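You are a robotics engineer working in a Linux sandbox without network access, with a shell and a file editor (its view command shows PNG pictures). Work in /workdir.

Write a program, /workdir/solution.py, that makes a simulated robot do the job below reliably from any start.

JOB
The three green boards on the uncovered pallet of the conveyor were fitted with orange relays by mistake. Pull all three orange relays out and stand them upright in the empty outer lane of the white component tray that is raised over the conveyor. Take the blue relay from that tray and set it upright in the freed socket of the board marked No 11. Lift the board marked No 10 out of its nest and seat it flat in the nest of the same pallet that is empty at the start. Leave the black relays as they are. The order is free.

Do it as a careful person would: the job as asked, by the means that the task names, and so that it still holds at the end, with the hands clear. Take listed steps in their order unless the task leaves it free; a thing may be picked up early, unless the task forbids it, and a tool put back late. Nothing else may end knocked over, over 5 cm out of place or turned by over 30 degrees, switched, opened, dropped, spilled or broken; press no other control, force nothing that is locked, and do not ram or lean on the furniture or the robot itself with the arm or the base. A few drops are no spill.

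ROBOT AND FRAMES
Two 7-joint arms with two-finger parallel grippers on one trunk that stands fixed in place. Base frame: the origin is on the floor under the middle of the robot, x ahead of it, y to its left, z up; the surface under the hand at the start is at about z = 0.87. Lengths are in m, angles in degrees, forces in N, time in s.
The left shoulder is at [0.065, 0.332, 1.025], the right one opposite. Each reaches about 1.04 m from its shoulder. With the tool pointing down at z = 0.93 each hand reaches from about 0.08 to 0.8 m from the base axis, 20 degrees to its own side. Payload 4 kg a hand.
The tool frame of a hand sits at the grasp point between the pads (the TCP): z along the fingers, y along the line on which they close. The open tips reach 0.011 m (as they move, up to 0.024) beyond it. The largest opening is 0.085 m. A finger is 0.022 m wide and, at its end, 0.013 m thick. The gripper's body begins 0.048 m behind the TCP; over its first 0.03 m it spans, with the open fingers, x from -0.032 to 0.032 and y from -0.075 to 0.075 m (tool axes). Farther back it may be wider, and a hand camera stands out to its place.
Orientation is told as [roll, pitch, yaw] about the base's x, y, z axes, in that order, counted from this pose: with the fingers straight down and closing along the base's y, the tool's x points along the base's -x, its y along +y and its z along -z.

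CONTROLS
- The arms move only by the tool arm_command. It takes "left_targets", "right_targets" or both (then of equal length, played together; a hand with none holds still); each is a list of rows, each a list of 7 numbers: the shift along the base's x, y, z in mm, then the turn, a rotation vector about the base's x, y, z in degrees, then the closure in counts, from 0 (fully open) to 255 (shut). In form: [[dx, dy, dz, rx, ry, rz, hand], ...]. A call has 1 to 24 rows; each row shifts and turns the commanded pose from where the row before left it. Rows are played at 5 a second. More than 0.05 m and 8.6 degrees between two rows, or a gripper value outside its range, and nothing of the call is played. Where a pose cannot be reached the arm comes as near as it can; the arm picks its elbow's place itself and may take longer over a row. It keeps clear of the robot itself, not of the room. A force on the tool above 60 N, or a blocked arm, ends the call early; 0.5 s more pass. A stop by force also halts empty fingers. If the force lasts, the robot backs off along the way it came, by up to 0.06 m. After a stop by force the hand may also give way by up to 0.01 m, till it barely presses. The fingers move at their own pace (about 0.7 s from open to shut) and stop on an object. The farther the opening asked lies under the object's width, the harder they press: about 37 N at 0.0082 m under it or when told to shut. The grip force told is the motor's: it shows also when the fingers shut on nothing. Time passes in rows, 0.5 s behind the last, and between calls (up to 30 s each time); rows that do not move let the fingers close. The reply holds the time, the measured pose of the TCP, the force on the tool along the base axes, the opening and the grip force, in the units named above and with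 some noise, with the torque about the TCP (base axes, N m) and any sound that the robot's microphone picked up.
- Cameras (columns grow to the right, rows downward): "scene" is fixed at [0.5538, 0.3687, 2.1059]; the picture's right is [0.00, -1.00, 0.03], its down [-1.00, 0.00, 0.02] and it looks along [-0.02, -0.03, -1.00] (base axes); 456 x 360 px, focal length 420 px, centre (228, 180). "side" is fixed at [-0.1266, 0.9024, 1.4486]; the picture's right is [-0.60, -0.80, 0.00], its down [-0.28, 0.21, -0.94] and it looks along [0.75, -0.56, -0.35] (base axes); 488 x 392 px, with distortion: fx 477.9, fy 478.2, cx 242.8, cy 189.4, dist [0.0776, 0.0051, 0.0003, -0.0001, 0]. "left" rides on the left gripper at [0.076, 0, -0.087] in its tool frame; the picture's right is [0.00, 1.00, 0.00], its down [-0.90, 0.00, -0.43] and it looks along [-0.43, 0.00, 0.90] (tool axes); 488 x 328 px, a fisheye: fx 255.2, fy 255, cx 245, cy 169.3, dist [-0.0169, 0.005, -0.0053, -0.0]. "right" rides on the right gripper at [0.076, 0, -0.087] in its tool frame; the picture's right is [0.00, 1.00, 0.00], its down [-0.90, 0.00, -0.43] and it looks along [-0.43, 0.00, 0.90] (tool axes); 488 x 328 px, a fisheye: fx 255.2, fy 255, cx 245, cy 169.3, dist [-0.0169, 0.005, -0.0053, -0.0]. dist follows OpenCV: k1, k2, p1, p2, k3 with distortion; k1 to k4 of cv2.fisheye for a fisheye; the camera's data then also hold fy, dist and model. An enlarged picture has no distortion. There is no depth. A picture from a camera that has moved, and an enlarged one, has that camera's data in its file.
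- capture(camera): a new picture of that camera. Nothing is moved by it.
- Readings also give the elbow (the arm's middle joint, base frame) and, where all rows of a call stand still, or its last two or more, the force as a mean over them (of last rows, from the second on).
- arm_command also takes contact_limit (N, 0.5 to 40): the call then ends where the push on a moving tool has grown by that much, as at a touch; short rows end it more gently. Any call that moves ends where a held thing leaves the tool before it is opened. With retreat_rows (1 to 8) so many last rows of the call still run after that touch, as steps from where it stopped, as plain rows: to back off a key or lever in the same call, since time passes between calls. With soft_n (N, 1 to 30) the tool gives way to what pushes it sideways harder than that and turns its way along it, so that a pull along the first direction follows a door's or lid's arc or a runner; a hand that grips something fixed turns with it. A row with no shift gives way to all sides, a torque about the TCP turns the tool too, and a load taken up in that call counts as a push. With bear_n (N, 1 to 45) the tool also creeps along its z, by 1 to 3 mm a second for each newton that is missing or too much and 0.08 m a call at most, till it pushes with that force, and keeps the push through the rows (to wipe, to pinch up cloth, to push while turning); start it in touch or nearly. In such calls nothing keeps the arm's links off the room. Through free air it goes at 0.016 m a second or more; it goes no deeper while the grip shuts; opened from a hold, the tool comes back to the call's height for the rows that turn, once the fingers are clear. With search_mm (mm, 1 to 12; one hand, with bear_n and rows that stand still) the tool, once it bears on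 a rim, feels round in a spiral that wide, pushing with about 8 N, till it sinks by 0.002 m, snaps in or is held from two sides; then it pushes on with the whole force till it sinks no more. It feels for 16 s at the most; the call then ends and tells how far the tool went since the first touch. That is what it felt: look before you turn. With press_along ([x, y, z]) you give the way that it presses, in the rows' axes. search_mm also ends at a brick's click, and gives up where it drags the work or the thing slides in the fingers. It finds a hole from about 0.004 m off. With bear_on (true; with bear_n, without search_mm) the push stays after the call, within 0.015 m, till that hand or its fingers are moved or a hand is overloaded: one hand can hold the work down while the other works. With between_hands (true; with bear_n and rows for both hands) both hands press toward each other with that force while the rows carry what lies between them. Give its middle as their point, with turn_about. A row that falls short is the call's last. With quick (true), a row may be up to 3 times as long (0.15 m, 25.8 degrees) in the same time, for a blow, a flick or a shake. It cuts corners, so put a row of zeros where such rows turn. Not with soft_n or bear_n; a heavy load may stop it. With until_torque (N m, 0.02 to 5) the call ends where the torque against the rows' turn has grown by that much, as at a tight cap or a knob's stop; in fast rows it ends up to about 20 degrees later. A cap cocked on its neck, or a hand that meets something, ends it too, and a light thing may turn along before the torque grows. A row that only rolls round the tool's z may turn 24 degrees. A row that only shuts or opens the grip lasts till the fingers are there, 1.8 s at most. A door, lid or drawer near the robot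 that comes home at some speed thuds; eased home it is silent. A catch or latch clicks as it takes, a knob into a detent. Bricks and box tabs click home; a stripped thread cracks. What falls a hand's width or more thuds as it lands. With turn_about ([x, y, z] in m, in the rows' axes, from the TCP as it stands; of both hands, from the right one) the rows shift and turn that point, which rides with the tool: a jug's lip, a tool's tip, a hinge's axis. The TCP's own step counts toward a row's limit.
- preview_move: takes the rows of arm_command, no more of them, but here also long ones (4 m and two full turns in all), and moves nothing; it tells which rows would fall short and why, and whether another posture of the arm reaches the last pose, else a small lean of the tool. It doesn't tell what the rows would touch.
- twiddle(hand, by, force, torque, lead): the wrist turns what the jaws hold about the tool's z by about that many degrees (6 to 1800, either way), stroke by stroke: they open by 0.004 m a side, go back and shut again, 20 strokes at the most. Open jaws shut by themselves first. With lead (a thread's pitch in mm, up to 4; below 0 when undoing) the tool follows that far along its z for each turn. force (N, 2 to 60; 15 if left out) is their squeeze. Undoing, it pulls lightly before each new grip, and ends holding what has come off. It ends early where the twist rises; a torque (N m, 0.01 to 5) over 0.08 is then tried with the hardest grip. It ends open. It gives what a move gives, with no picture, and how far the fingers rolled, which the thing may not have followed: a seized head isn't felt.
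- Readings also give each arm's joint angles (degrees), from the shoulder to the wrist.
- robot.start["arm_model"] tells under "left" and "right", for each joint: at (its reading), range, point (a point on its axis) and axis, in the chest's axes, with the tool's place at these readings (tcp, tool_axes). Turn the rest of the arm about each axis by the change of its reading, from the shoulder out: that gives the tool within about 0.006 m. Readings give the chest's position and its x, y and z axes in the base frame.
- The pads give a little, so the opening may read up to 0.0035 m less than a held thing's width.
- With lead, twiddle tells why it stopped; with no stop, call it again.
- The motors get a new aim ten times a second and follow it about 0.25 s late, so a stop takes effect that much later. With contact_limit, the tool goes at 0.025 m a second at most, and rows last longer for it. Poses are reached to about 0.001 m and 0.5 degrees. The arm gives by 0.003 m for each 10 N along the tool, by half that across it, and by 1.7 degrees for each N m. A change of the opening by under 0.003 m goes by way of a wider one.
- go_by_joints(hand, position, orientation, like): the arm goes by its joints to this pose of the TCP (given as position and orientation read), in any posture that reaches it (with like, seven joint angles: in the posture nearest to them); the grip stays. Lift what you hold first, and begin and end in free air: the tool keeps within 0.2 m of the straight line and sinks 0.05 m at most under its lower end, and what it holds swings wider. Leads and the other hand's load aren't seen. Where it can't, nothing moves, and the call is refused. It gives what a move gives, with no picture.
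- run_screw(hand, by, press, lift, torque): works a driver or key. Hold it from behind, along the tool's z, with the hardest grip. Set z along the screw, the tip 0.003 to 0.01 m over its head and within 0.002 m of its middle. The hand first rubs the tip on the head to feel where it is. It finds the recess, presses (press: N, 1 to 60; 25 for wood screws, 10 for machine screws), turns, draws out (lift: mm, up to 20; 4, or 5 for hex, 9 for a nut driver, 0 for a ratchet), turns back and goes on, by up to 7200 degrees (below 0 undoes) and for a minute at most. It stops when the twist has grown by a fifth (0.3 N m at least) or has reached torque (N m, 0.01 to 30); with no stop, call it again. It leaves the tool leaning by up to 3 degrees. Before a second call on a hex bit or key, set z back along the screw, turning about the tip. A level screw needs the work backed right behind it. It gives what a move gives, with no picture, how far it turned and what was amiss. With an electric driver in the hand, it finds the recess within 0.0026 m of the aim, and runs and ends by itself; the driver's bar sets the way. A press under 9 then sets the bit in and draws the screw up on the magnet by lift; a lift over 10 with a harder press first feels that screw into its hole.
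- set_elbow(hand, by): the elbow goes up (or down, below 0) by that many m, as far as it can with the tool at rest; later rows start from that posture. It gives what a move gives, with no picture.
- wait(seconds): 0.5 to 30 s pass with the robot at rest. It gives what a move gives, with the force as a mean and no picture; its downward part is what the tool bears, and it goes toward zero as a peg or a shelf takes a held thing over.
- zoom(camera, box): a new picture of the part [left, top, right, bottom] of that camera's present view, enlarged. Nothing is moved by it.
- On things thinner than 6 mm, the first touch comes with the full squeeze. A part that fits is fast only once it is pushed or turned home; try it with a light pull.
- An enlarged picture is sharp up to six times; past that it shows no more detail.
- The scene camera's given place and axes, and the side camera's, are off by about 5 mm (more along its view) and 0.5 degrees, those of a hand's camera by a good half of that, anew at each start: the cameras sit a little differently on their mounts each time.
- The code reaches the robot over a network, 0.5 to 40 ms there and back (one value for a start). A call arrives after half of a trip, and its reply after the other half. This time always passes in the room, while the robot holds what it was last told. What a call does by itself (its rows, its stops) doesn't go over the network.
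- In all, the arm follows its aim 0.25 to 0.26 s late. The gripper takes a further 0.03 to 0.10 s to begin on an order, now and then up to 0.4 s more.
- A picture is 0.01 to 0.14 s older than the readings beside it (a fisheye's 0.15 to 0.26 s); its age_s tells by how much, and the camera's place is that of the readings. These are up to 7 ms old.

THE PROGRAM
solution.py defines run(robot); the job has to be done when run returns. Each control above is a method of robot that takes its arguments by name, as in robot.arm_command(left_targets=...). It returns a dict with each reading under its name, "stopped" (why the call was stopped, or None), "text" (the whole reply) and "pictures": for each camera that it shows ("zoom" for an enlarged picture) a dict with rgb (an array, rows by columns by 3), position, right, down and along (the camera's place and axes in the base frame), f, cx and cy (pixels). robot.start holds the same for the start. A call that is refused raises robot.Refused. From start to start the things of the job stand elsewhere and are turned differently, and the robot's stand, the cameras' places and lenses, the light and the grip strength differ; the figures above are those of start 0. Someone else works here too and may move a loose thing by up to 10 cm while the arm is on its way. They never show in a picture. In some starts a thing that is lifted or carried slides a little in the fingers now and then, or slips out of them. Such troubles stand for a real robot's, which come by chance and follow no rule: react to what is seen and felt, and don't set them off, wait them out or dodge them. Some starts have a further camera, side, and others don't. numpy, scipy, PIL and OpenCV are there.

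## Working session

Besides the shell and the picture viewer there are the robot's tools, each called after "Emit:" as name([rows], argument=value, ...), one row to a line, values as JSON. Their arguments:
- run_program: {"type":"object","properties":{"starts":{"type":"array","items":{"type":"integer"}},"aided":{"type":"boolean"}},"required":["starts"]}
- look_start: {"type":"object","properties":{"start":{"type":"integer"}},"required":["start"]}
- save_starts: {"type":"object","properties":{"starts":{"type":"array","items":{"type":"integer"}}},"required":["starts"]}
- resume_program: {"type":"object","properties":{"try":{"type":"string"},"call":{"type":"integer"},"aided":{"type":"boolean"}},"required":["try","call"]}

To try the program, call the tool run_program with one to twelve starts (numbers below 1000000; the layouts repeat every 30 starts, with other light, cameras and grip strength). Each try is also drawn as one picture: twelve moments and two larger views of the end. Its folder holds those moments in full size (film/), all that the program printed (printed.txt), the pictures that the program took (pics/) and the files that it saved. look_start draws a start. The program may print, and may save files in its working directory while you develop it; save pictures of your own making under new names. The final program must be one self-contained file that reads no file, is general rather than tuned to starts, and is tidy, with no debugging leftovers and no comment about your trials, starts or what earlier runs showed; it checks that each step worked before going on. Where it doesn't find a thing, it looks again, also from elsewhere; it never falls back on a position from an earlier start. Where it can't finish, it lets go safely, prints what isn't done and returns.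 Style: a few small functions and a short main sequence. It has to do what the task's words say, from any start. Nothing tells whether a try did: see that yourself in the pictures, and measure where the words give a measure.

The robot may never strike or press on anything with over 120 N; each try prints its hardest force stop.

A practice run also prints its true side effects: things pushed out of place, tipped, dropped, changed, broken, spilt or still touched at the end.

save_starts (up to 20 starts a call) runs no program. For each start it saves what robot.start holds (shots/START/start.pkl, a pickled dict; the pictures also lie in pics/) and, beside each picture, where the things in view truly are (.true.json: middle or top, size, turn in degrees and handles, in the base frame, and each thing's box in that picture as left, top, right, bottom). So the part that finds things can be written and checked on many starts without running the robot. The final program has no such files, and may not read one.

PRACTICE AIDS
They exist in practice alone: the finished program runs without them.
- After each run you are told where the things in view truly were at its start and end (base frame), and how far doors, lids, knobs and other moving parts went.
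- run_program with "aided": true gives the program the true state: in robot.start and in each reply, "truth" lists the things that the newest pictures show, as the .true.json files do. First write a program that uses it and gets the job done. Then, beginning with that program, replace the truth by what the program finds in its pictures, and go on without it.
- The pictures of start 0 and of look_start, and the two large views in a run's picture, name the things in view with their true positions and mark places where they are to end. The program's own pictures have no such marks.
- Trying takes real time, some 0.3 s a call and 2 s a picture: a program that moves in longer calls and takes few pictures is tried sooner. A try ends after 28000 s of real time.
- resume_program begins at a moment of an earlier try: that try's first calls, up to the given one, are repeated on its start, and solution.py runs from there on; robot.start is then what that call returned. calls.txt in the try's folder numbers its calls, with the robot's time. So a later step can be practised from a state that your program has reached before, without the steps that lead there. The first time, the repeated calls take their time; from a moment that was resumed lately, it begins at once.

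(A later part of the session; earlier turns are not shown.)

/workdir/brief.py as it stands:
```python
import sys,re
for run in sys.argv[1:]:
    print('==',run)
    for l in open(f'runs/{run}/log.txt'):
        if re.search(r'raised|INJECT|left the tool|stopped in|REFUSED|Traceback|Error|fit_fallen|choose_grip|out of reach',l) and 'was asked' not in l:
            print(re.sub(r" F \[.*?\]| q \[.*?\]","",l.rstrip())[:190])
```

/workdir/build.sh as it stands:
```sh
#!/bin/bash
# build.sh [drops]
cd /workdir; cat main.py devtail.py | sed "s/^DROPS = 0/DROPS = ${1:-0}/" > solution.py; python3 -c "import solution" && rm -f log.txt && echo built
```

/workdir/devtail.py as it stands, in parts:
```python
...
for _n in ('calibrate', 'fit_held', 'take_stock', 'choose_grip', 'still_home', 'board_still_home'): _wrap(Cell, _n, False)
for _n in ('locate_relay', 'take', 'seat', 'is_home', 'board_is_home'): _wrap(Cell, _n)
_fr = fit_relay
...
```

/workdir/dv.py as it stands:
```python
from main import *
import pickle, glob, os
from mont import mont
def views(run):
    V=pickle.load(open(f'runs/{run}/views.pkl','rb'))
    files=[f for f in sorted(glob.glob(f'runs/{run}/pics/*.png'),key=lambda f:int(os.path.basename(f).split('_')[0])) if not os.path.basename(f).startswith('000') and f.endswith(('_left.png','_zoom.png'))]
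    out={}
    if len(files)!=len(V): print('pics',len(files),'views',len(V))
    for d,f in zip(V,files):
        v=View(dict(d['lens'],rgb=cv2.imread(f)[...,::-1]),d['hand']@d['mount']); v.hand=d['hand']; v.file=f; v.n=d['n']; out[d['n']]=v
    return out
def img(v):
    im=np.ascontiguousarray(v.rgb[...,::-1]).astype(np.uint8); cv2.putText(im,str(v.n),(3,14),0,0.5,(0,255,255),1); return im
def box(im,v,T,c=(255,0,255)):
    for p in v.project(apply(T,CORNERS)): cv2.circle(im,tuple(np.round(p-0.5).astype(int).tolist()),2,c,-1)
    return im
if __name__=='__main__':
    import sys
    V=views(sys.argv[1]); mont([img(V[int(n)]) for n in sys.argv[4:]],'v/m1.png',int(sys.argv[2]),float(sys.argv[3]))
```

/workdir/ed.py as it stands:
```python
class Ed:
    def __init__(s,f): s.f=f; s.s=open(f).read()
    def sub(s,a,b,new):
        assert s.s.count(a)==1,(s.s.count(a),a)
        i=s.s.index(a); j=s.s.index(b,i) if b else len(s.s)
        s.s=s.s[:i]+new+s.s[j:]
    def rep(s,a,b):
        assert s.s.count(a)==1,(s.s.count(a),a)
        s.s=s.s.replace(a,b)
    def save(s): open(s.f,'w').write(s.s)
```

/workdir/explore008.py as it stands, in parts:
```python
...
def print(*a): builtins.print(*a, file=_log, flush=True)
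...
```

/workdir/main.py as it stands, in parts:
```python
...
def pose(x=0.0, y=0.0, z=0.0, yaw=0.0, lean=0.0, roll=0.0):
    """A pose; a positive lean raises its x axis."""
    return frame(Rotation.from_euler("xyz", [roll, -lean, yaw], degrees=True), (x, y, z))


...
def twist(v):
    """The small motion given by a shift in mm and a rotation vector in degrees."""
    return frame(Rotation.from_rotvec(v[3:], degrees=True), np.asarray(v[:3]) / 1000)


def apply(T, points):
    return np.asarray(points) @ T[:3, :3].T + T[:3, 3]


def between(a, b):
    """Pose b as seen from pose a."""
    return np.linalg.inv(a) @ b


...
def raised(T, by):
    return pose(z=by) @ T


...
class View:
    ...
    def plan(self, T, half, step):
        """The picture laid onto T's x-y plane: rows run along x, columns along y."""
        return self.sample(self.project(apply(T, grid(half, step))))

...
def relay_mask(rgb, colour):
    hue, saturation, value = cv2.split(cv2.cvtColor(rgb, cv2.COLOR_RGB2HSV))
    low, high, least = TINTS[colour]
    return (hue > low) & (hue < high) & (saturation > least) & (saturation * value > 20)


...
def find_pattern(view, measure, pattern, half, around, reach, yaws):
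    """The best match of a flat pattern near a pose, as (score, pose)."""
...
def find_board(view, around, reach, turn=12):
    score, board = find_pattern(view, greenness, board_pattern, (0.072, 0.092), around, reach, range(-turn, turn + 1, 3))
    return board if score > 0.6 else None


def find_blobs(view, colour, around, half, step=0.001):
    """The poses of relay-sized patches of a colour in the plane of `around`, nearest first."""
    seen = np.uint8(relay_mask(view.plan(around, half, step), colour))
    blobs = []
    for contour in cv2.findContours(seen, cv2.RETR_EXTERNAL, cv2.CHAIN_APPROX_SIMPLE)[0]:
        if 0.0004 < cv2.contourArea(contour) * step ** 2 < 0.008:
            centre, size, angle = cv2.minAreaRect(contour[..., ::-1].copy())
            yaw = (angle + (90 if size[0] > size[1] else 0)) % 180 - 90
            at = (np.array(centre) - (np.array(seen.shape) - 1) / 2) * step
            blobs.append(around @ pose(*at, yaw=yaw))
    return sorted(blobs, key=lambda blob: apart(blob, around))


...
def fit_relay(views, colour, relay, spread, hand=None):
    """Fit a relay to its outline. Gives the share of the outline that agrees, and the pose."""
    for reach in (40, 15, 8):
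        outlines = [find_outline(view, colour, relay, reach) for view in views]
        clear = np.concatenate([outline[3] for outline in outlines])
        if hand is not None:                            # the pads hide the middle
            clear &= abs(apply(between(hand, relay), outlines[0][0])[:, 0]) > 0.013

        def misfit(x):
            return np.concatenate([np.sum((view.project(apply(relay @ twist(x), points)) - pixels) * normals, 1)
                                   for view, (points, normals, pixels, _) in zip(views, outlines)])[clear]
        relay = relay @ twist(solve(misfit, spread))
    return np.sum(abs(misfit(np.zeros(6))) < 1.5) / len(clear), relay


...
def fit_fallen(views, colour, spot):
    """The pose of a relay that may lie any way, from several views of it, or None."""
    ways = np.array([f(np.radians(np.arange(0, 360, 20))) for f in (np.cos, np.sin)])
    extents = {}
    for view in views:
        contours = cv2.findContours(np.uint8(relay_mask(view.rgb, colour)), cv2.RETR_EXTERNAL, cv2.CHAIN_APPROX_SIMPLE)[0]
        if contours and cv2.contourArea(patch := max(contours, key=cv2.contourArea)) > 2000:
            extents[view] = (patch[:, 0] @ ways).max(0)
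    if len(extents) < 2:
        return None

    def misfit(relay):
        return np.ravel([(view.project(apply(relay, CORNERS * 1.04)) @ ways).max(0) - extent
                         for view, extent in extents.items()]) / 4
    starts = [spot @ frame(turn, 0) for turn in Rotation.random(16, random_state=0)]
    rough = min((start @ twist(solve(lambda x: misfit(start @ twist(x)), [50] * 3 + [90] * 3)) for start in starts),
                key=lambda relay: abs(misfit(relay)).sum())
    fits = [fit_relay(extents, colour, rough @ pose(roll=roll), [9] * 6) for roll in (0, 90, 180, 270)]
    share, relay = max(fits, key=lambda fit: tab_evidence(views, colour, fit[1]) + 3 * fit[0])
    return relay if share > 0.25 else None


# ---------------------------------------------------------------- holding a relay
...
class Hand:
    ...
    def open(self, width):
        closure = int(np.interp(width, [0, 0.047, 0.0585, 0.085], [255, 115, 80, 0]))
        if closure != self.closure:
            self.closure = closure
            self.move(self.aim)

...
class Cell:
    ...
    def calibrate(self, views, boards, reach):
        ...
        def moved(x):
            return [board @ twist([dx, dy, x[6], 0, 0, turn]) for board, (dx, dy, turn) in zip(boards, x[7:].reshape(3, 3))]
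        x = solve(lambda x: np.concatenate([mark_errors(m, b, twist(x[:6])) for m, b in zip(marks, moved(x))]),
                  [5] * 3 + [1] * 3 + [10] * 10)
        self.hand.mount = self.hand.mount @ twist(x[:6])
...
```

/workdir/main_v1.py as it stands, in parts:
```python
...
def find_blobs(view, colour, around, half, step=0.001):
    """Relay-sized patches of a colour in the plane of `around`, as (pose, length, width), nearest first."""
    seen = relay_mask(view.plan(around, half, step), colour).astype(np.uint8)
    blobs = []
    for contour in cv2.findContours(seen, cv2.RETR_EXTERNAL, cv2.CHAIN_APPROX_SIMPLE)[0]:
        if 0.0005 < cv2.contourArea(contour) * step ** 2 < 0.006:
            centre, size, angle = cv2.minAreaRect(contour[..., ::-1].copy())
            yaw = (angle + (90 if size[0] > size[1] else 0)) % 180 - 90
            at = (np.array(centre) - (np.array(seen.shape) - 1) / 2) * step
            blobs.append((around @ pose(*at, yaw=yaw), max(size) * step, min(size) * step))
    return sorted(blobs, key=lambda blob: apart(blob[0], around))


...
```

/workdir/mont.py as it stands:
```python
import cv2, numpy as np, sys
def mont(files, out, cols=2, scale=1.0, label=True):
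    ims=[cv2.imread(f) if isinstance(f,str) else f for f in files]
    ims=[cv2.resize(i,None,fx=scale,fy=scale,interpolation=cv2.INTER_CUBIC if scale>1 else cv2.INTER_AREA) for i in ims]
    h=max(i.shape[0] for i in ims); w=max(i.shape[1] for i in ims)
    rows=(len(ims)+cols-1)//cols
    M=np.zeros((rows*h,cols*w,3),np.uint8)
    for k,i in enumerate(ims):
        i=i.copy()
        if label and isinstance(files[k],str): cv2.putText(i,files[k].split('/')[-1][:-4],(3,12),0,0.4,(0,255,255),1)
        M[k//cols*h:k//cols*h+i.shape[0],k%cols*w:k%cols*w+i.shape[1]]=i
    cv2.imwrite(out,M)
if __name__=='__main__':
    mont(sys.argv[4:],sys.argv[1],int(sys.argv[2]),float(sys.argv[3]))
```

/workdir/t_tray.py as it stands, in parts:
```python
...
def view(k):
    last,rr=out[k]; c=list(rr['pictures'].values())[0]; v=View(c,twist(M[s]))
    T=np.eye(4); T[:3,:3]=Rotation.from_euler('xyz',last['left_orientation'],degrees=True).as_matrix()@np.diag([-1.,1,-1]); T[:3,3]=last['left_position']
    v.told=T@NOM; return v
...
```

View /workdir/v/m1.png

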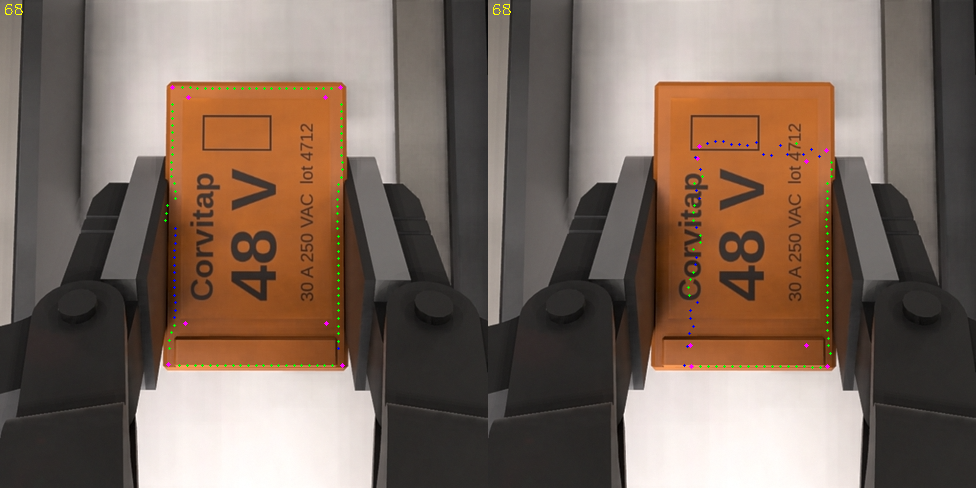

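```bash
cd /workdir && cat > e3.py <<'EOF'
from ed import Ed
e=Ed('main.py')
e.rep('''        clear = np.concatenate([outline[3] for outline in outlines])
        if hand is not None:                            # the pads hide the middle
            clear &= abs(apply(between(hand, relay), outlines[0][0])[:, 0]) > 0.013
''','''        points, _, _, clear = map(np.concatenate, zip(*outlines))
        hidden = False if hand is None else abs(apply(between(hand, relay), points)[:, 0]) < 0.013      # by the pads
        clear &= np.logical_not(hidden)
''')
e.rep('''< 1.5) / len(clear), relay''','''< 1.5) / (1 + len(clear) - np.sum(hidden)), relay''')
e.rep('''        return relay if share > 0.25 else None

    # the steps''','''        return relay if share > 0.65 else None

    # the steps''')
e.save()
EOF
python3 e3.py && cat > t_held.py <<'EOF'
from dv import *
import re,sys
for run in sys.argv[1:]:
    V=views(run); L=open(f'runs/{run}/log.txt').read().split('\n')
    held=[v for v in V.values() if v.lens.get('model')!='fisheye']; out=[]
    G=[]
    for i,l in enumerate(L):
        m=re.match(r'  \* fit_held \[(\w+)\]',l)
        if m:
            s=re.match(r'    share ([\d.]+) <(\S+) (\S+) (\S+) \| r(\S+) l(\S+) y(\S+)>',L[i-1]); x=list(map(float,s.groups()))
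            n=max(int(k.split()[0]) for k in L[:i] if re.match(r'\d+ ',k))
            n=min(k for k in V if k>n); G.append((n,m[1],x[0],pose(x[1]/1e3,x[2]/1e3,x[3]/1e3,x[6],x[5],x[4])))
    for n,col,old,g in G:
        v=V[n]; closing=abs(between(g,v.hand)[:3,1]); spread=np.r_[9-6*closing,0.5+8.5*closing]
        F=[fit_relay([v],col,raised(g,-s),spread,v.hand) for s in (0,0.014)]
        out.append('%d:%.2f/%.2f'%(n,F[0][0],F[1][0])+('(%d)'%(1000*(F[1][1]-F[0][1])[2,3]) if abs((F[1][1]-F[0][1])[2,3])>0.002 else '')+('L' if closing[0]>.9 else ''))
    print(run,' '.join(out))
EOF
python3 t_held.py 017_start5 017_start1 016_start8 016_start7 015_start4 015_start2 015_start3
```

```text
017_start5 68:0.95/0.95 80:0.95/0.95 111:0.78/0.95(8) 289:0.98/0.98 295:0.98/0.98 380:0.97/0.97 385:0.98/0.98
017_start1 207:0.65/0.64L 211:0.65/0.61L 236:0.95/0.98 243:0.95/0.95 271:0.95/0.95 277:0.97/0.97 300:0.97/0.97 305:0.95/0.95 327:0.98/0.98 335:0.97/0.97
016_start8 104:0.98/0.98 112:0.98/0.98 151:0.95/0.95 156:0.97/0.97 416:0.97/0.94 422:0.99/0.96
016_start7 224:0.95/0.95 235:0.98/0.97 333:0.95/0.95 339:0.97/0.97 393:0.97/0.97 400:0.98/0.98
015_start4 146:0.69/0.05(-7)L 156:0.69/0.18(-10)L 190:0.82/0.82L 194:0.84/0.60(-10)L 213:0.97/0.95 218:0.98/0.98 247:0.95/0.64 256:0.95/0.94 281:0.97/0.97 288:0.95/0.95 312:0.97/0.97 316:0.98/0.97 449:0.95/0.95 453:0.94/0.94
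015_start2 62:0.98/0.98 74:0.98/0.98 103:0.95/0.95 108:0.95/0.95 131:0.97/0.97 141:0.97/0.97 165:0.97/0.97 177:0.95/0.95
015_start3 125:0.95/0.95 130:0.97/0.97 153:0.95/0.95 165:0.97/0.97 242:0.97/0.97 251:0.98/0.98
```

```bash
cd /workdir && sed -i 's/return relay if share > 0.65 else None/return relay if share > 0.8 else None/' main.py && sed -i "s/for _n in ('locate_relay', 'take', 'seat', /for _n in ('locate_relay', 'take', 'carry', /" devtail.py && ./build.sh 0
```

```text
built
```

Emit:
run_program(starts=[5,3,9,11], aided=true)

```text
start 5: the program ran to its end; ended at 255 s after 249 calls; force stops 0; side effects: none; picture: runs/018_start5/film.png
truly, at the start (base frame, m): relay middle [0.524, 0.3, 0.948], turned -90.0 degrees; third lane of the cell component tray top [0.634, 0.617, 1.064], turned -90.0 degrees; relay middle [0.674, 0.3, 0.948], turned -90.0 degrees; relay middle [0.524, 0.113, 0.948], turned -90.0 degrees; relay middle [0.555, 0.73, 1.079], turned -90.0 degrees; relay socket of board No 11 top [0.674, 0.3, 0.933], turned -90.0 degrees; circuit board middle [0.522, 0.061, 0.941], turned -90.0 degrees; back right nest of pallet 3 top [0.672, 0.061, 0.931], turned -90.0 degrees; main switch middle [0.295, -0.335, 0.79], turned to 90.0 degrees (shut 0.0, open 90.0); conveyor direction switch middle [0.292, 0.323, 0.885], turned to 0.0 degrees (shut -45.0, open 45.0); emergency stop cover middle [0.291, 0.244, 0.903], turned to -0.0 degrees (shut 0.0, open 135.0); conveyor stop button middle [0.292, 0.398, 0.875], slid to -0.0 (shut 0.0, open 0.004); conveyor start button middle [0.292, 0.36, 0.875], slid to -0.0 (shut 0.0, open 0.004); conveyor key switch middle [0.292, 0.287, 0.885], turned to 0.0 degrees (shut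 0.0, open 90.0); conveyor emergency stop middle [0.292, 0.244, 0.897], slid to 0.0 (shut 0.0, open 0.007); circuit board middle [0.522, 0.248, 0.941], turned -90.0 degrees
truly, at the end (base frame, m): relay middle [0.536, 0.616, 1.079], turned -90.0 degrees; third lane of the cell component tray top [0.634, 0.617, 1.064], turned -90.0 degrees; relay middle [0.677, 0.616, 1.079], turned -90.0 degrees; relay middle [0.605, 0.617, 1.079], turned -90.0 degrees; relay middle [0.673, 0.3, 0.948], turned -90.0 degrees; relay socket of board No 11 top [0.674, 0.3, 0.933], turned -90.0 degrees; circuit board middle [0.673, 0.062, 0.941], turned -90.0 degrees; back right nest of pallet 3 top [0.673, 0.061, 0.931], turned -90.0 degrees; circuit board middle [0.522, 0.602, 0.941], turned -90.0 degrees; cell component tray middle [0.634, 0.709, 1.071], turned -90.0 degrees; circuit board middle [0.523, 0.247, 0.941], turned -90.0 degrees; main switch middle [0.295, -0.335, 0.79], turned to 90.0 degrees (shut 0.0, open 90.0); circuit board middle [0.672, 0.602, 0.941], turned -90.0 degrees; relay middle [0.506, 0.792, 1.079], turned -91.0 degrees; circuit board middle [0.672, 0.248, 0.941], turned -90.0 degrees; relay middle [0.558, 0.792, 1.079], turned -91.0 degrees
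truly, parts that move: main switch turns from 0 (shut) to 90 (open) degrees: 90 at the start, 90 to 90 on the way, 90 at the end; conveyor direction switch turns from -45 (shut) to 45 (open) degrees: 0 at the start, 0 to 0 on the way, 0 at the end; emergency stop cover turns from 0 (shut) to 135 (open) degrees: -0 at the start, -0 to -0 on the way, -0 at the end; conveyor stop button slides from 0 (shut) to 4 (open) mm: -0 at the start, -0 to -0 on the way, -0 at the end; conveyor start button slides from 0 (shut) to 4 (open) mm: -0 at the start, -0 to -0 on the way, -0 at the end; conveyor key switch turns from 0 (shut) to 90 (open) degrees: 0 at the start, 0 to 0 on the way, 0 at the end; conveyor emergency stop slides from 0 (shut) to 7 (open) mm: 0 at the start, 0 to 0 on the way, 0 at the end

start 3: the program ran to its end; ended at 340 s after 336 calls; force stops 0; side effects: none; picture: runs/018_start3/film.png
truly, at the start (base frame, m): relay middle [0.524, 0.35, 0.948], turned -90.0 degrees; third lane of the cell component tray top [0.631, 0.679, 1.064], turned -90.0 degrees; relay middle [0.674, 0.35, 0.948], turned -90.0 degrees; relay middle [0.524, 0.163, 0.948], turned -90.0 degrees; relay middle [0.551, 0.791, 1.079], turned -90.0 degrees; relay socket of board No 11 top [0.674, 0.35, 0.933], turned -90.0 degrees; circuit board middle [0.522, 0.111, 0.941], turned -90.0 degrees; back right nest of pallet 3 top [0.672, 0.111, 0.931], turned -90.0 degrees; emergency stop cover middle [0.291, 0.294, 0.903], turned to -0.0 degrees (shut 0.0, open 135.0); main switch middle [0.295, -0.285, 0.79], turned to 90.0 degrees (shut 0.0, open 90.0); conveyor emergency stop middle [0.292, 0.294, 0.897], slid to 0.0 (shut 0.0, open 0.007); conveyor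 key switch middle [0.292, 0.337, 0.885], turned to 0.0 degrees (shut 0.0, open 90.0); conveyor direction switch middle [0.292, 0.373, 0.885], turned to 0.0 degrees (shut -45.0, open 45.0); circuit board middle [0.522, 0.298, 0.941], turned -90.0 degrees; conveyor start button middle [0.292, 0.41, 0.875], slid to -0.0 (shut 0.0, open 0.004); conveyor stop button middle [0.292, 0.448, 0.875], slid to -0.0 (shut 0.0, open 0.004)
truly, at the end (base frame, m): relay middle [0.533, 0.676, 1.079], turned -90.0 degrees; third lane of the cell component tray top [0.631, 0.679, 1.064], turned -90.0 degrees; relay middle [0.671, 0.677, 1.079], turned 90.0 degrees; relay middle [0.602, 0.678, 1.079], turned -90.0 degrees; relay middle [0.676, 0.35, 0.948], turned -90.0 degrees; relay socket of board No 11 top [0.676, 0.349, 0.933], turned -90.0 degrees; circuit board middle [0.673, 0.112, 0.941], turned -90.0 degrees; back right nest of pallet 3 top [0.673, 0.111, 0.931], turned -90.0 degrees; circuit board middle [0.521, 0.297, 0.941], turned -90.0 degrees; circuit board middle [0.522, 0.652, 0.941], turned -90.0 degrees; main switch middle [0.295, -0.285, 0.79], turned to 90.0 degrees (shut 0.0, open 90.0); cell component tray middle [0.631, 0.771, 1.071], turned -90.0 degrees; circuit board middle [0.672, 0.652, 0.941], turned -90.0 degrees; circuit board middle [0.674, 0.298, 0.941], turned -90.0 degrees; conveyor stop button middle [0.292, 0.448, 0.875], slid to -0.0 (shut 0.0, open 0.004); conveyor direction switch middle [0.292, 0.373, 0.885], turned to 0.0 degrees (shut -45.0, open 45.0)
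truly, parts that move: emergency stop cover turns from 0 (shut) to 135 (open) degrees: -0 at the start, -0 to -0 on the way, -0 at the end; main switch turns from 0 (shut) to 90 (open) degrees: 90 at the start, 90 to 90 on the way, 90 at the end; conveyor emergency stop slides from 0 (shut) to 7 (open) mm: 0 at the start, 0 to 0 on the way, 0 at the end; conveyor key switch turns from 0 (shut) to 90 (open) degrees: 0 at the start, 0 to 0 on the way, 0 at the end; conveyor direction switch turns from -45 (shut) to 45 (open) degrees: 0 at the start, 0 to 0 on the way, 0 at the end; conveyor start button slides from 0 (shut) to 4 (open) mm: -0 at the start, -0 to -0 on the way, -0 at the end; conveyor stop button slides from 0 (shut) to 4 (open) mm: -0 at the start, -0 to -0 on the way, -0 at the end
Setback: stopped in row 8 (left hand): the held thing left the tool; the commanded pose is now the measured one
Setback: stopped in row 5 (left hand): the held thing left the tool; the commanded pose is now the measured one

start 9: the program ran to its end; ended at 243 s after 239 calls; force stops 0; side effects: none; picture: runs/018_start9/film.png
truly, at the start (base frame, m): relay middle [0.524, 0.3, 0.948], turned -90.0 degrees; third lane of the cell component tray top [0.631, 0.632, 1.064], turned -90.0 degrees; relay middle [0.674, 0.3, 0.948], turned -90.0 degrees; relay middle [0.524, 0.113, 0.948], turned -90.0 degrees; relay middle [0.551, 0.744, 1.079], turned -90.0 degrees; relay socket of board No 11 top [0.674, 0.3, 0.933], turned -90.0 degrees; circuit board middle [0.522, 0.061, 0.941], turned -90.0 degrees; back right nest of pallet 3 top [0.672, 0.061, 0.931], turned -90.0 degrees; main switch middle [0.295, -0.335, 0.79], turned to 90.0 degrees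 (shut 0.0, open 90.0); emergency stop cover middle [0.291, 0.244, 0.903], turned to -0.0 degrees (shut 0.0, open 135.0); conveyor emergency stop middle [0.292, 0.244, 0.897], slid to 0.0 (shut 0.0, open 0.007); conveyor direction switch middle [0.292, 0.323, 0.885], turned to 0.0 degrees (shut -45.0, open 45.0); conveyor key switch middle [0.292, 0.287, 0.885], turned to 0.0 degrees (shut 0.0, open 90.0); conveyor start button middle [0.292, 0.36, 0.875], slid to -0.0 (shut 0.0, open 0.004); conveyor stop button middle [0.292, 0.398, 0.875], slid to -0.0 (shut 0.0, open 0.004); circuit board middle [0.522, 0.248, 0.941], turned -90.0 degrees
truly, at the end (base frame, m): relay middle [0.531, 0.631, 1.079], turned -90.0 degrees; third lane of the cell component tray top [0.631, 0.632, 1.064], turned -90.0 degrees; relay middle [0.672, 0.63, 1.079], turned -90.0 degrees; relay middle [0.601, 0.63, 1.079], turned -90.0 degrees; relay middle [0.674, 0.3, 0.948], turned -90.0 degrees; relay socket of board No 11 top [0.674, 0.3, 0.933], turned -90.0 degrees; circuit board middle [0.673, 0.062, 0.941], turned -90.0 degrees; back right nest of pallet 3 top [0.673, 0.061, 0.931], turned -90.0 degrees; circuit board middle [0.522, 0.602, 0.941], turned -90.0 degrees; circuit board middle [0.522, 0.247, 0.941], turned -90.0 degrees; cell component tray middle [0.631, 0.724, 1.071], turned -90.0 degrees; main switch middle [0.295, -0.335, 0.79], turned to 90.0 degrees (shut 0.0, open 90.0); circuit board middle [0.672, 0.602, 0.941], turned -90.0 degrees; circuit board middle [0.672, 0.248, 0.941], turned -90.0 degrees; relay middle [0.501, 0.807, 1.079], turned -91.0 degrees; relay middle [0.552, 0.807, 1.079], turned -90.0 degrees
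truly, parts that move: main switch turns from 0 (shut) to 90 (open) degrees: 90 at the start, 90 to 90 on the way, 90 at the end; emergency stop cover turns from 0 (shut) to 135 (open) degrees: -0 at the start, -0 to -0 on the way, -0 at the end; conveyor emergency stop slides from 0 (shut) to 7 (open) mm: 0 at the start, 0 to 0 on the way, 0 at the end; conveyor direction switch turns from -45 (shut) to 45 (open) degrees: 0 at the start, 0 to 0 on the way, 0 at the end; conveyor key switch turns from 0 (shut) to 90 (open) degrees: 0 at the start, 0 to 0 on the way, 0 at the end; conveyor start button slides from 0 (shut) to 4 (open) mm: -0 at the start, -0 to -0 on the way, -0 at the end; conveyor stop button slides from 0 (shut) to 4 (open) mm: -0 at the start, -0 to -0 on the way, -0 at the end

start 11: the program ran to its end; ended at 327 s after 334 calls; force stops 0; side effects: none; picture: runs/018_start11/film.png
truly, at the start (base frame, m): relay middle [0.524, 0.3, 0.948], turned -90.0 degrees; third lane of the cell component tray top [0.631, 0.628, 1.064], turned -90.0 degrees; relay middle [0.674, 0.3, 0.948], turned -90.0 degrees; relay middle [0.524, 0.113, 0.948], turned -90.0 degrees; relay middle [0.551, 0.74, 1.079], turned -90.0 degrees; relay socket of board No 11 top [0.674, 0.3, 0.933], turned -90.0 degrees; circuit board middle [0.522, 0.061, 0.941], turned -90.0 degrees; back right nest of pallet 3 top [0.672, 0.061, 0.931], turned -90.0 degrees; main switch middle [0.295, -0.335, 0.79], turned to 90.0 degrees (shut 0.0, open 90.0); emergency stop cover middle [0.291, 0.244, 0.903], turned to -0.0 degrees (shut 0.0, open 135.0); conveyor direction switch middle [0.292, 0.323, 0.885], turned to 0.0 degrees (shut -45.0, open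 45.0); conveyor emergency stop middle [0.292, 0.244, 0.897], slid to 0.0 (shut 0.0, open 0.007); conveyor key switch middle [0.292, 0.287, 0.885], turned to 0.0 degrees (shut 0.0, open 90.0); conveyor start button middle [0.292, 0.36, 0.875], slid to -0.0 (shut 0.0, open 0.004); conveyor stop button middle [0.292, 0.398, 0.875], slid to -0.0 (shut 0.0, open 0.004); circuit board middle [0.522, 0.248, 0.941], turned -90.0 degrees
truly, at the end (base frame, m): relay middle [0.532, 0.625, 1.079], turned -90.0 degrees; third lane of the cell component tray top [0.631, 0.628, 1.064], turned -90.0 degrees; relay middle [0.673, 0.627, 1.079], turned -90.0 degrees; relay middle [0.602, 0.627, 1.079], turned -90.0 degrees; relay middle [0.674, 0.3, 0.948], turned -90.0 degrees; relay socket of board No 11 top [0.674, 0.3, 0.933], turned -90.0 degrees; circuit board middle [0.673, 0.061, 0.941], turned -90.0 degrees; back right nest of pallet 3 top [0.673, 0.061, 0.931], turned -90.0 degrees; circuit board middle [0.522, 0.602, 0.941], turned -90.0 degrees; cell component tray middle [0.631, 0.72, 1.071], turned -90.0 degrees; circuit board middle [0.672, 0.602, 0.941], turned -90.0 degrees; main switch middle [0.295, -0.335, 0.79], turned to 90.0 degrees (shut 0.0, open 90.0); circuit board middle [0.522, 0.248, 0.941], turned -90.0 degrees; relay middle [0.552, 0.803, 1.079], turned -90.0 degrees; relay middle [0.501, 0.803, 1.079], turned -91.0 degrees; relay middle [0.603, 0.803, 1.079], turned -90.0 degrees
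truly, parts that move: main switch turns from 0 (shut) to 90 (open) degrees: 90 at the start, 90 to 90 on the way, 90 at the end; emergency stop cover turns from 0 (shut) to 135 (open) degrees: -0 at the start, -0 to -0 on the way, -0 at the end; conveyor direction switch turns from -45 (shut) to 45 (open) degrees: 0 at the start, 0 to 0 on the way, 0 at the end; conveyor emergency stop slides from 0 (shut) to 7 (open) mm: 0 at the start, 0 to 0 on the way, 0 at the end; conveyor key switch turns from 0 (shut) to 90 (open) degrees: 0 at the start, 0 to 0 on the way, 0 at the end; conveyor start button slides from 0 (shut) to 4 (open) mm: -0 at the start, -0 to -0 on the way, -0 at the end; conveyor stop button slides from 0 (shut) to 4 (open) mm: -0 at the start, -0 to -0 on the way, -0 at the end
Setback: stopped in row 9 (left hand): the held thing left the tool; the commanded pose is now the measured one
```

```bash
cd /workdir && python3 brief.py 018_start3 018_start11 018_start5 018_start9 | cut -c1-130; grep -c " go_ " runs/018*/log.txt; grep -c ELBOW runs/018*/log.txt; grep -h "fit_held.*None" runs/018*/log.txt | wc -l; awk 'length>120{print FILENAME": "FNR": "length}' main.py
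```

```text
== 018_start3
  * choose_grip [] -> [<667.0 349.4 968.6 | r0.4 l30.0 y-0.1>, 1]
65 arm 73.8 [0.6595, 0.4343, 1.166] [-0.1, 29.9, -179.7] w 0.0 stopped in row 8 (left hand): the held thing left the tool; the com
  ! carry raised stopped in row 8 (left hand): the held thing left the tool; the commanded pose is now the
82 arm 93.9 [0.5965, 0.7841, 1.1935] [-0.1, 30.3, 179.9] w 0.0852  left hand out of reach, approached as far as the arm can: row 4
  * fit_fallen [orange] -> <574.5 342.2 960.9 | r-178.3 l-76.2 y-3.2>
  * choose_grip [] -> [<565.6 342.8 979.6 | r0.5 l40.0 y-5.2>, 1]
112 arm 125.7 [0.6572, 0.138, 1.0088] [0.1, -24.7, -90.8] w 0.0 stopped in row 5 (left hand): the held thing left the tool; the co
  ! carry raised stopped in row 5 (left hand): the held thing left the tool; the commanded pose is now the
  * choose_grip [] -> [<652.3 173.2 968.8 | r1.0 l30.0 y-86.9>, 1]
139 set 156.8 [0.6263, 0.1599, 1.0153] [-0.6, 30.1, 140.5] w 0.0854  left hand out of reach, approached as far as the arm can: row
141 set 160.1 [0.6524, 0.1739, 1.0082] [-1.2, 29.9, 93.1] w 0.0854  left hand out of reach, approached as far as the arm can: row 
  * choose_grip [] -> [<543.5 790.7 1099.2 | r2.2 l30.0 y-1.0>, 1]
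  * choose_grip [] -> [<517.2 162.5 968.4 | r0.2 l30.0 y0.0>, 1]
  * choose_grip [] -> [<514.7 349.5 968.7 | r0.5 l30.0 y0.3>, 1]
== 018_start11
  * choose_grip [] -> [<666.9 299.9 968.5 | r-0.0 l30.0 y0.0>, 1]
  * choose_grip [] -> [<543.9 740.2 1098.7 | r0.3 l30.0 y-0.1>, 1]
107 arm 116.1 [0.56, 0.4535, 1.1645] [0.1, 29.9, 179.7] w 0.0003 stopped in row 9 (left hand): the held thing left the tool; the c
  ! carry raised stopped in row 9 (left hand): the held thing left the tool; the commanded pose is now the
  * fit_fallen [blue] -> <582.6 595.3 1082.7 | r-16.8 l0.6 y-11.9>
  * choose_grip [] -> [<576.9 602.4 1102.0 | r-19.2 l28.6 y-2.6>, 1]
  * choose_grip [] -> [<517.5 112.7 968.6 | r-0.8 l30.0 y0.4>, 1]
  * choose_grip [] -> [<517.4 299.7 968.1 | r-0.0 l30.0 y-0.1>, 1]
== 018_start5
19 set 26.4 [0.574, 0.1968, 1.0779] [0.1, 14.8, 119.9] w 0.0852  left hand out of reach, approached as far as the arm can: row 1
  * choose_grip [] -> [<667.1 299.5 969.0 | r0.6 l30.0 y-0.4>, 1]
  * choose_grip [] -> [<547.6 729.3 1099.8 | r0.6 l30.0 y-0.3>, 1]
  * choose_grip [] -> [<517.2 112.9 968.7 | r-0.4 l30.0 y0.1>, 1]
  * choose_grip [] -> [<517.2 299.8 968.7 | r-0.0 l30.0 y-0.0>, 1]
== 018_start9
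19 set 27.1 [0.5643, 0.2042, 1.0786] [-0.3, 15.0, 120.0] w 0.0853  left hand out of reach, approached as far as the arm can: row 1
  * choose_grip [] -> [<667.1 299.8 968.8 | r-0.1 l30.0 y0.1>, 1]
  * choose_grip [] -> [<543.6 743.8 1098.8 | r0.8 l30.0 y-0.3>, 1]
  * choose_grip [] -> [<517.1 112.5 968.7 | r0.2 l30.0 y-0.0>, 1]
  * choose_grip [] -> [<517.3 299.4 969.1 | r0.1 l30.0 y0.0>, 1]
runs/018_start11/log.txt:2
runs/018_start3/log.txt:1
runs/018_start5/log.txt:2
runs/018_start9/log.txt:2
runs/018_start11/log.txt:0
runs/018_start3/log.txt:2
runs/018_start5/log.txt:1
runs/018_start9/log.txt:1
1
main.py: 232: 121
main.py: 353: 122
main.py: 601: 124
```

View /workdir/runs/018_start3/film.png

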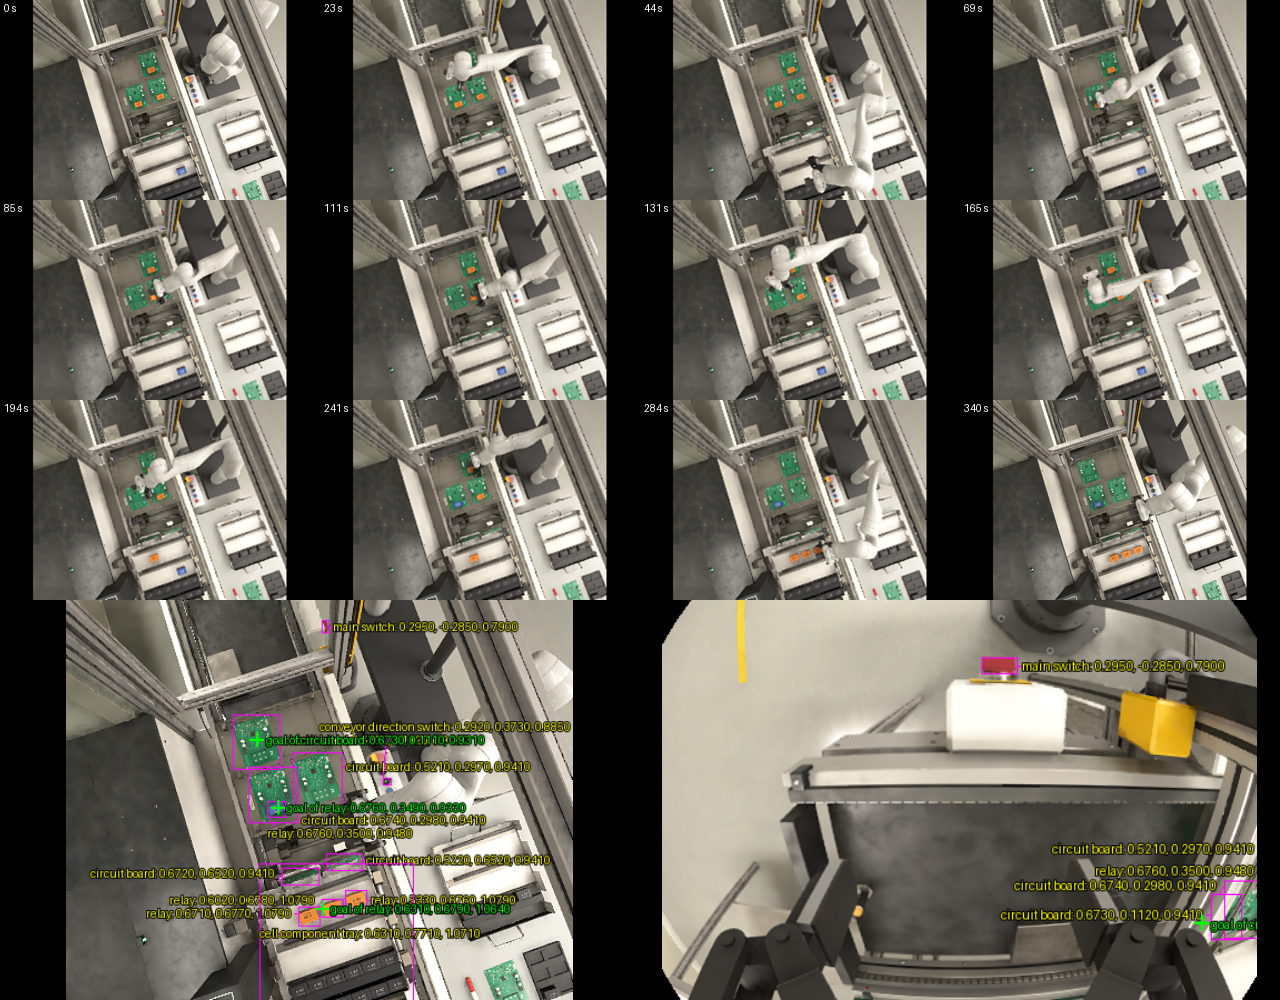

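```bash
cd /workdir && cat > e4.py <<'EOF'
from ed import Ed
e=Ed('main.py')
e.rep('''    score, board = find_pattern(view, greenness, board_pattern, (0.072, 0.092), around, reach, range(-turn, turn + 1, 3))
''','''    yaws = range(-turn, turn + 1, 3)
    score, board = find_pattern(view, greenness, board_pattern, (0.072, 0.092), around, reach, yaws)
''')
e.rep('''def find_blobs(view''','''def patches(mask):
    return cv2.findContours(np.uint8(mask), cv2.RETR_EXTERNAL, cv2.CHAIN_APPROX_SIMPLE)[0]


def find_blobs(view''')
e.rep('''    seen = np.uint8(relay_mask(view.plan(around, half, step), colour))
''','''    seen = relay_mask(view.plan(around, half, step), colour)
''')
e.rep('''    for contour in cv2.findContours(seen, cv2.RETR_EXTERNAL, cv2.CHAIN_APPROX_SIMPLE)[0]:
''','''    for contour in patches(seen):
''')
e.rep('''        contours = cv2.findContours(np.uint8(relay_mask(view.rgb, colour)), cv2.RETR_EXTERNAL, cv2.CHAIN_APPROX_SIMPLE)[0]
''','''        contours = patches(relay_mask(view.rgb, colour))
''')
e.rep('''            return [board @ twist([dx, dy, x[6], 0, 0, turn]) for board, (dx, dy, turn) in zip(boards, x[7:].reshape(3, 3))]
''','''            return [board @ twist([dx, dy, x[6], 0, 0, turn])
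                    for board, (dx, dy, turn) in zip(boards, x[7:].reshape(3, 3))]
''')
e.save()
EOF
python3 e4.py && ./build.sh 0 && python3 -m pyflakes main.py 2>&1 | head
```

```text
built
python3.13: No module named pyflakes
```

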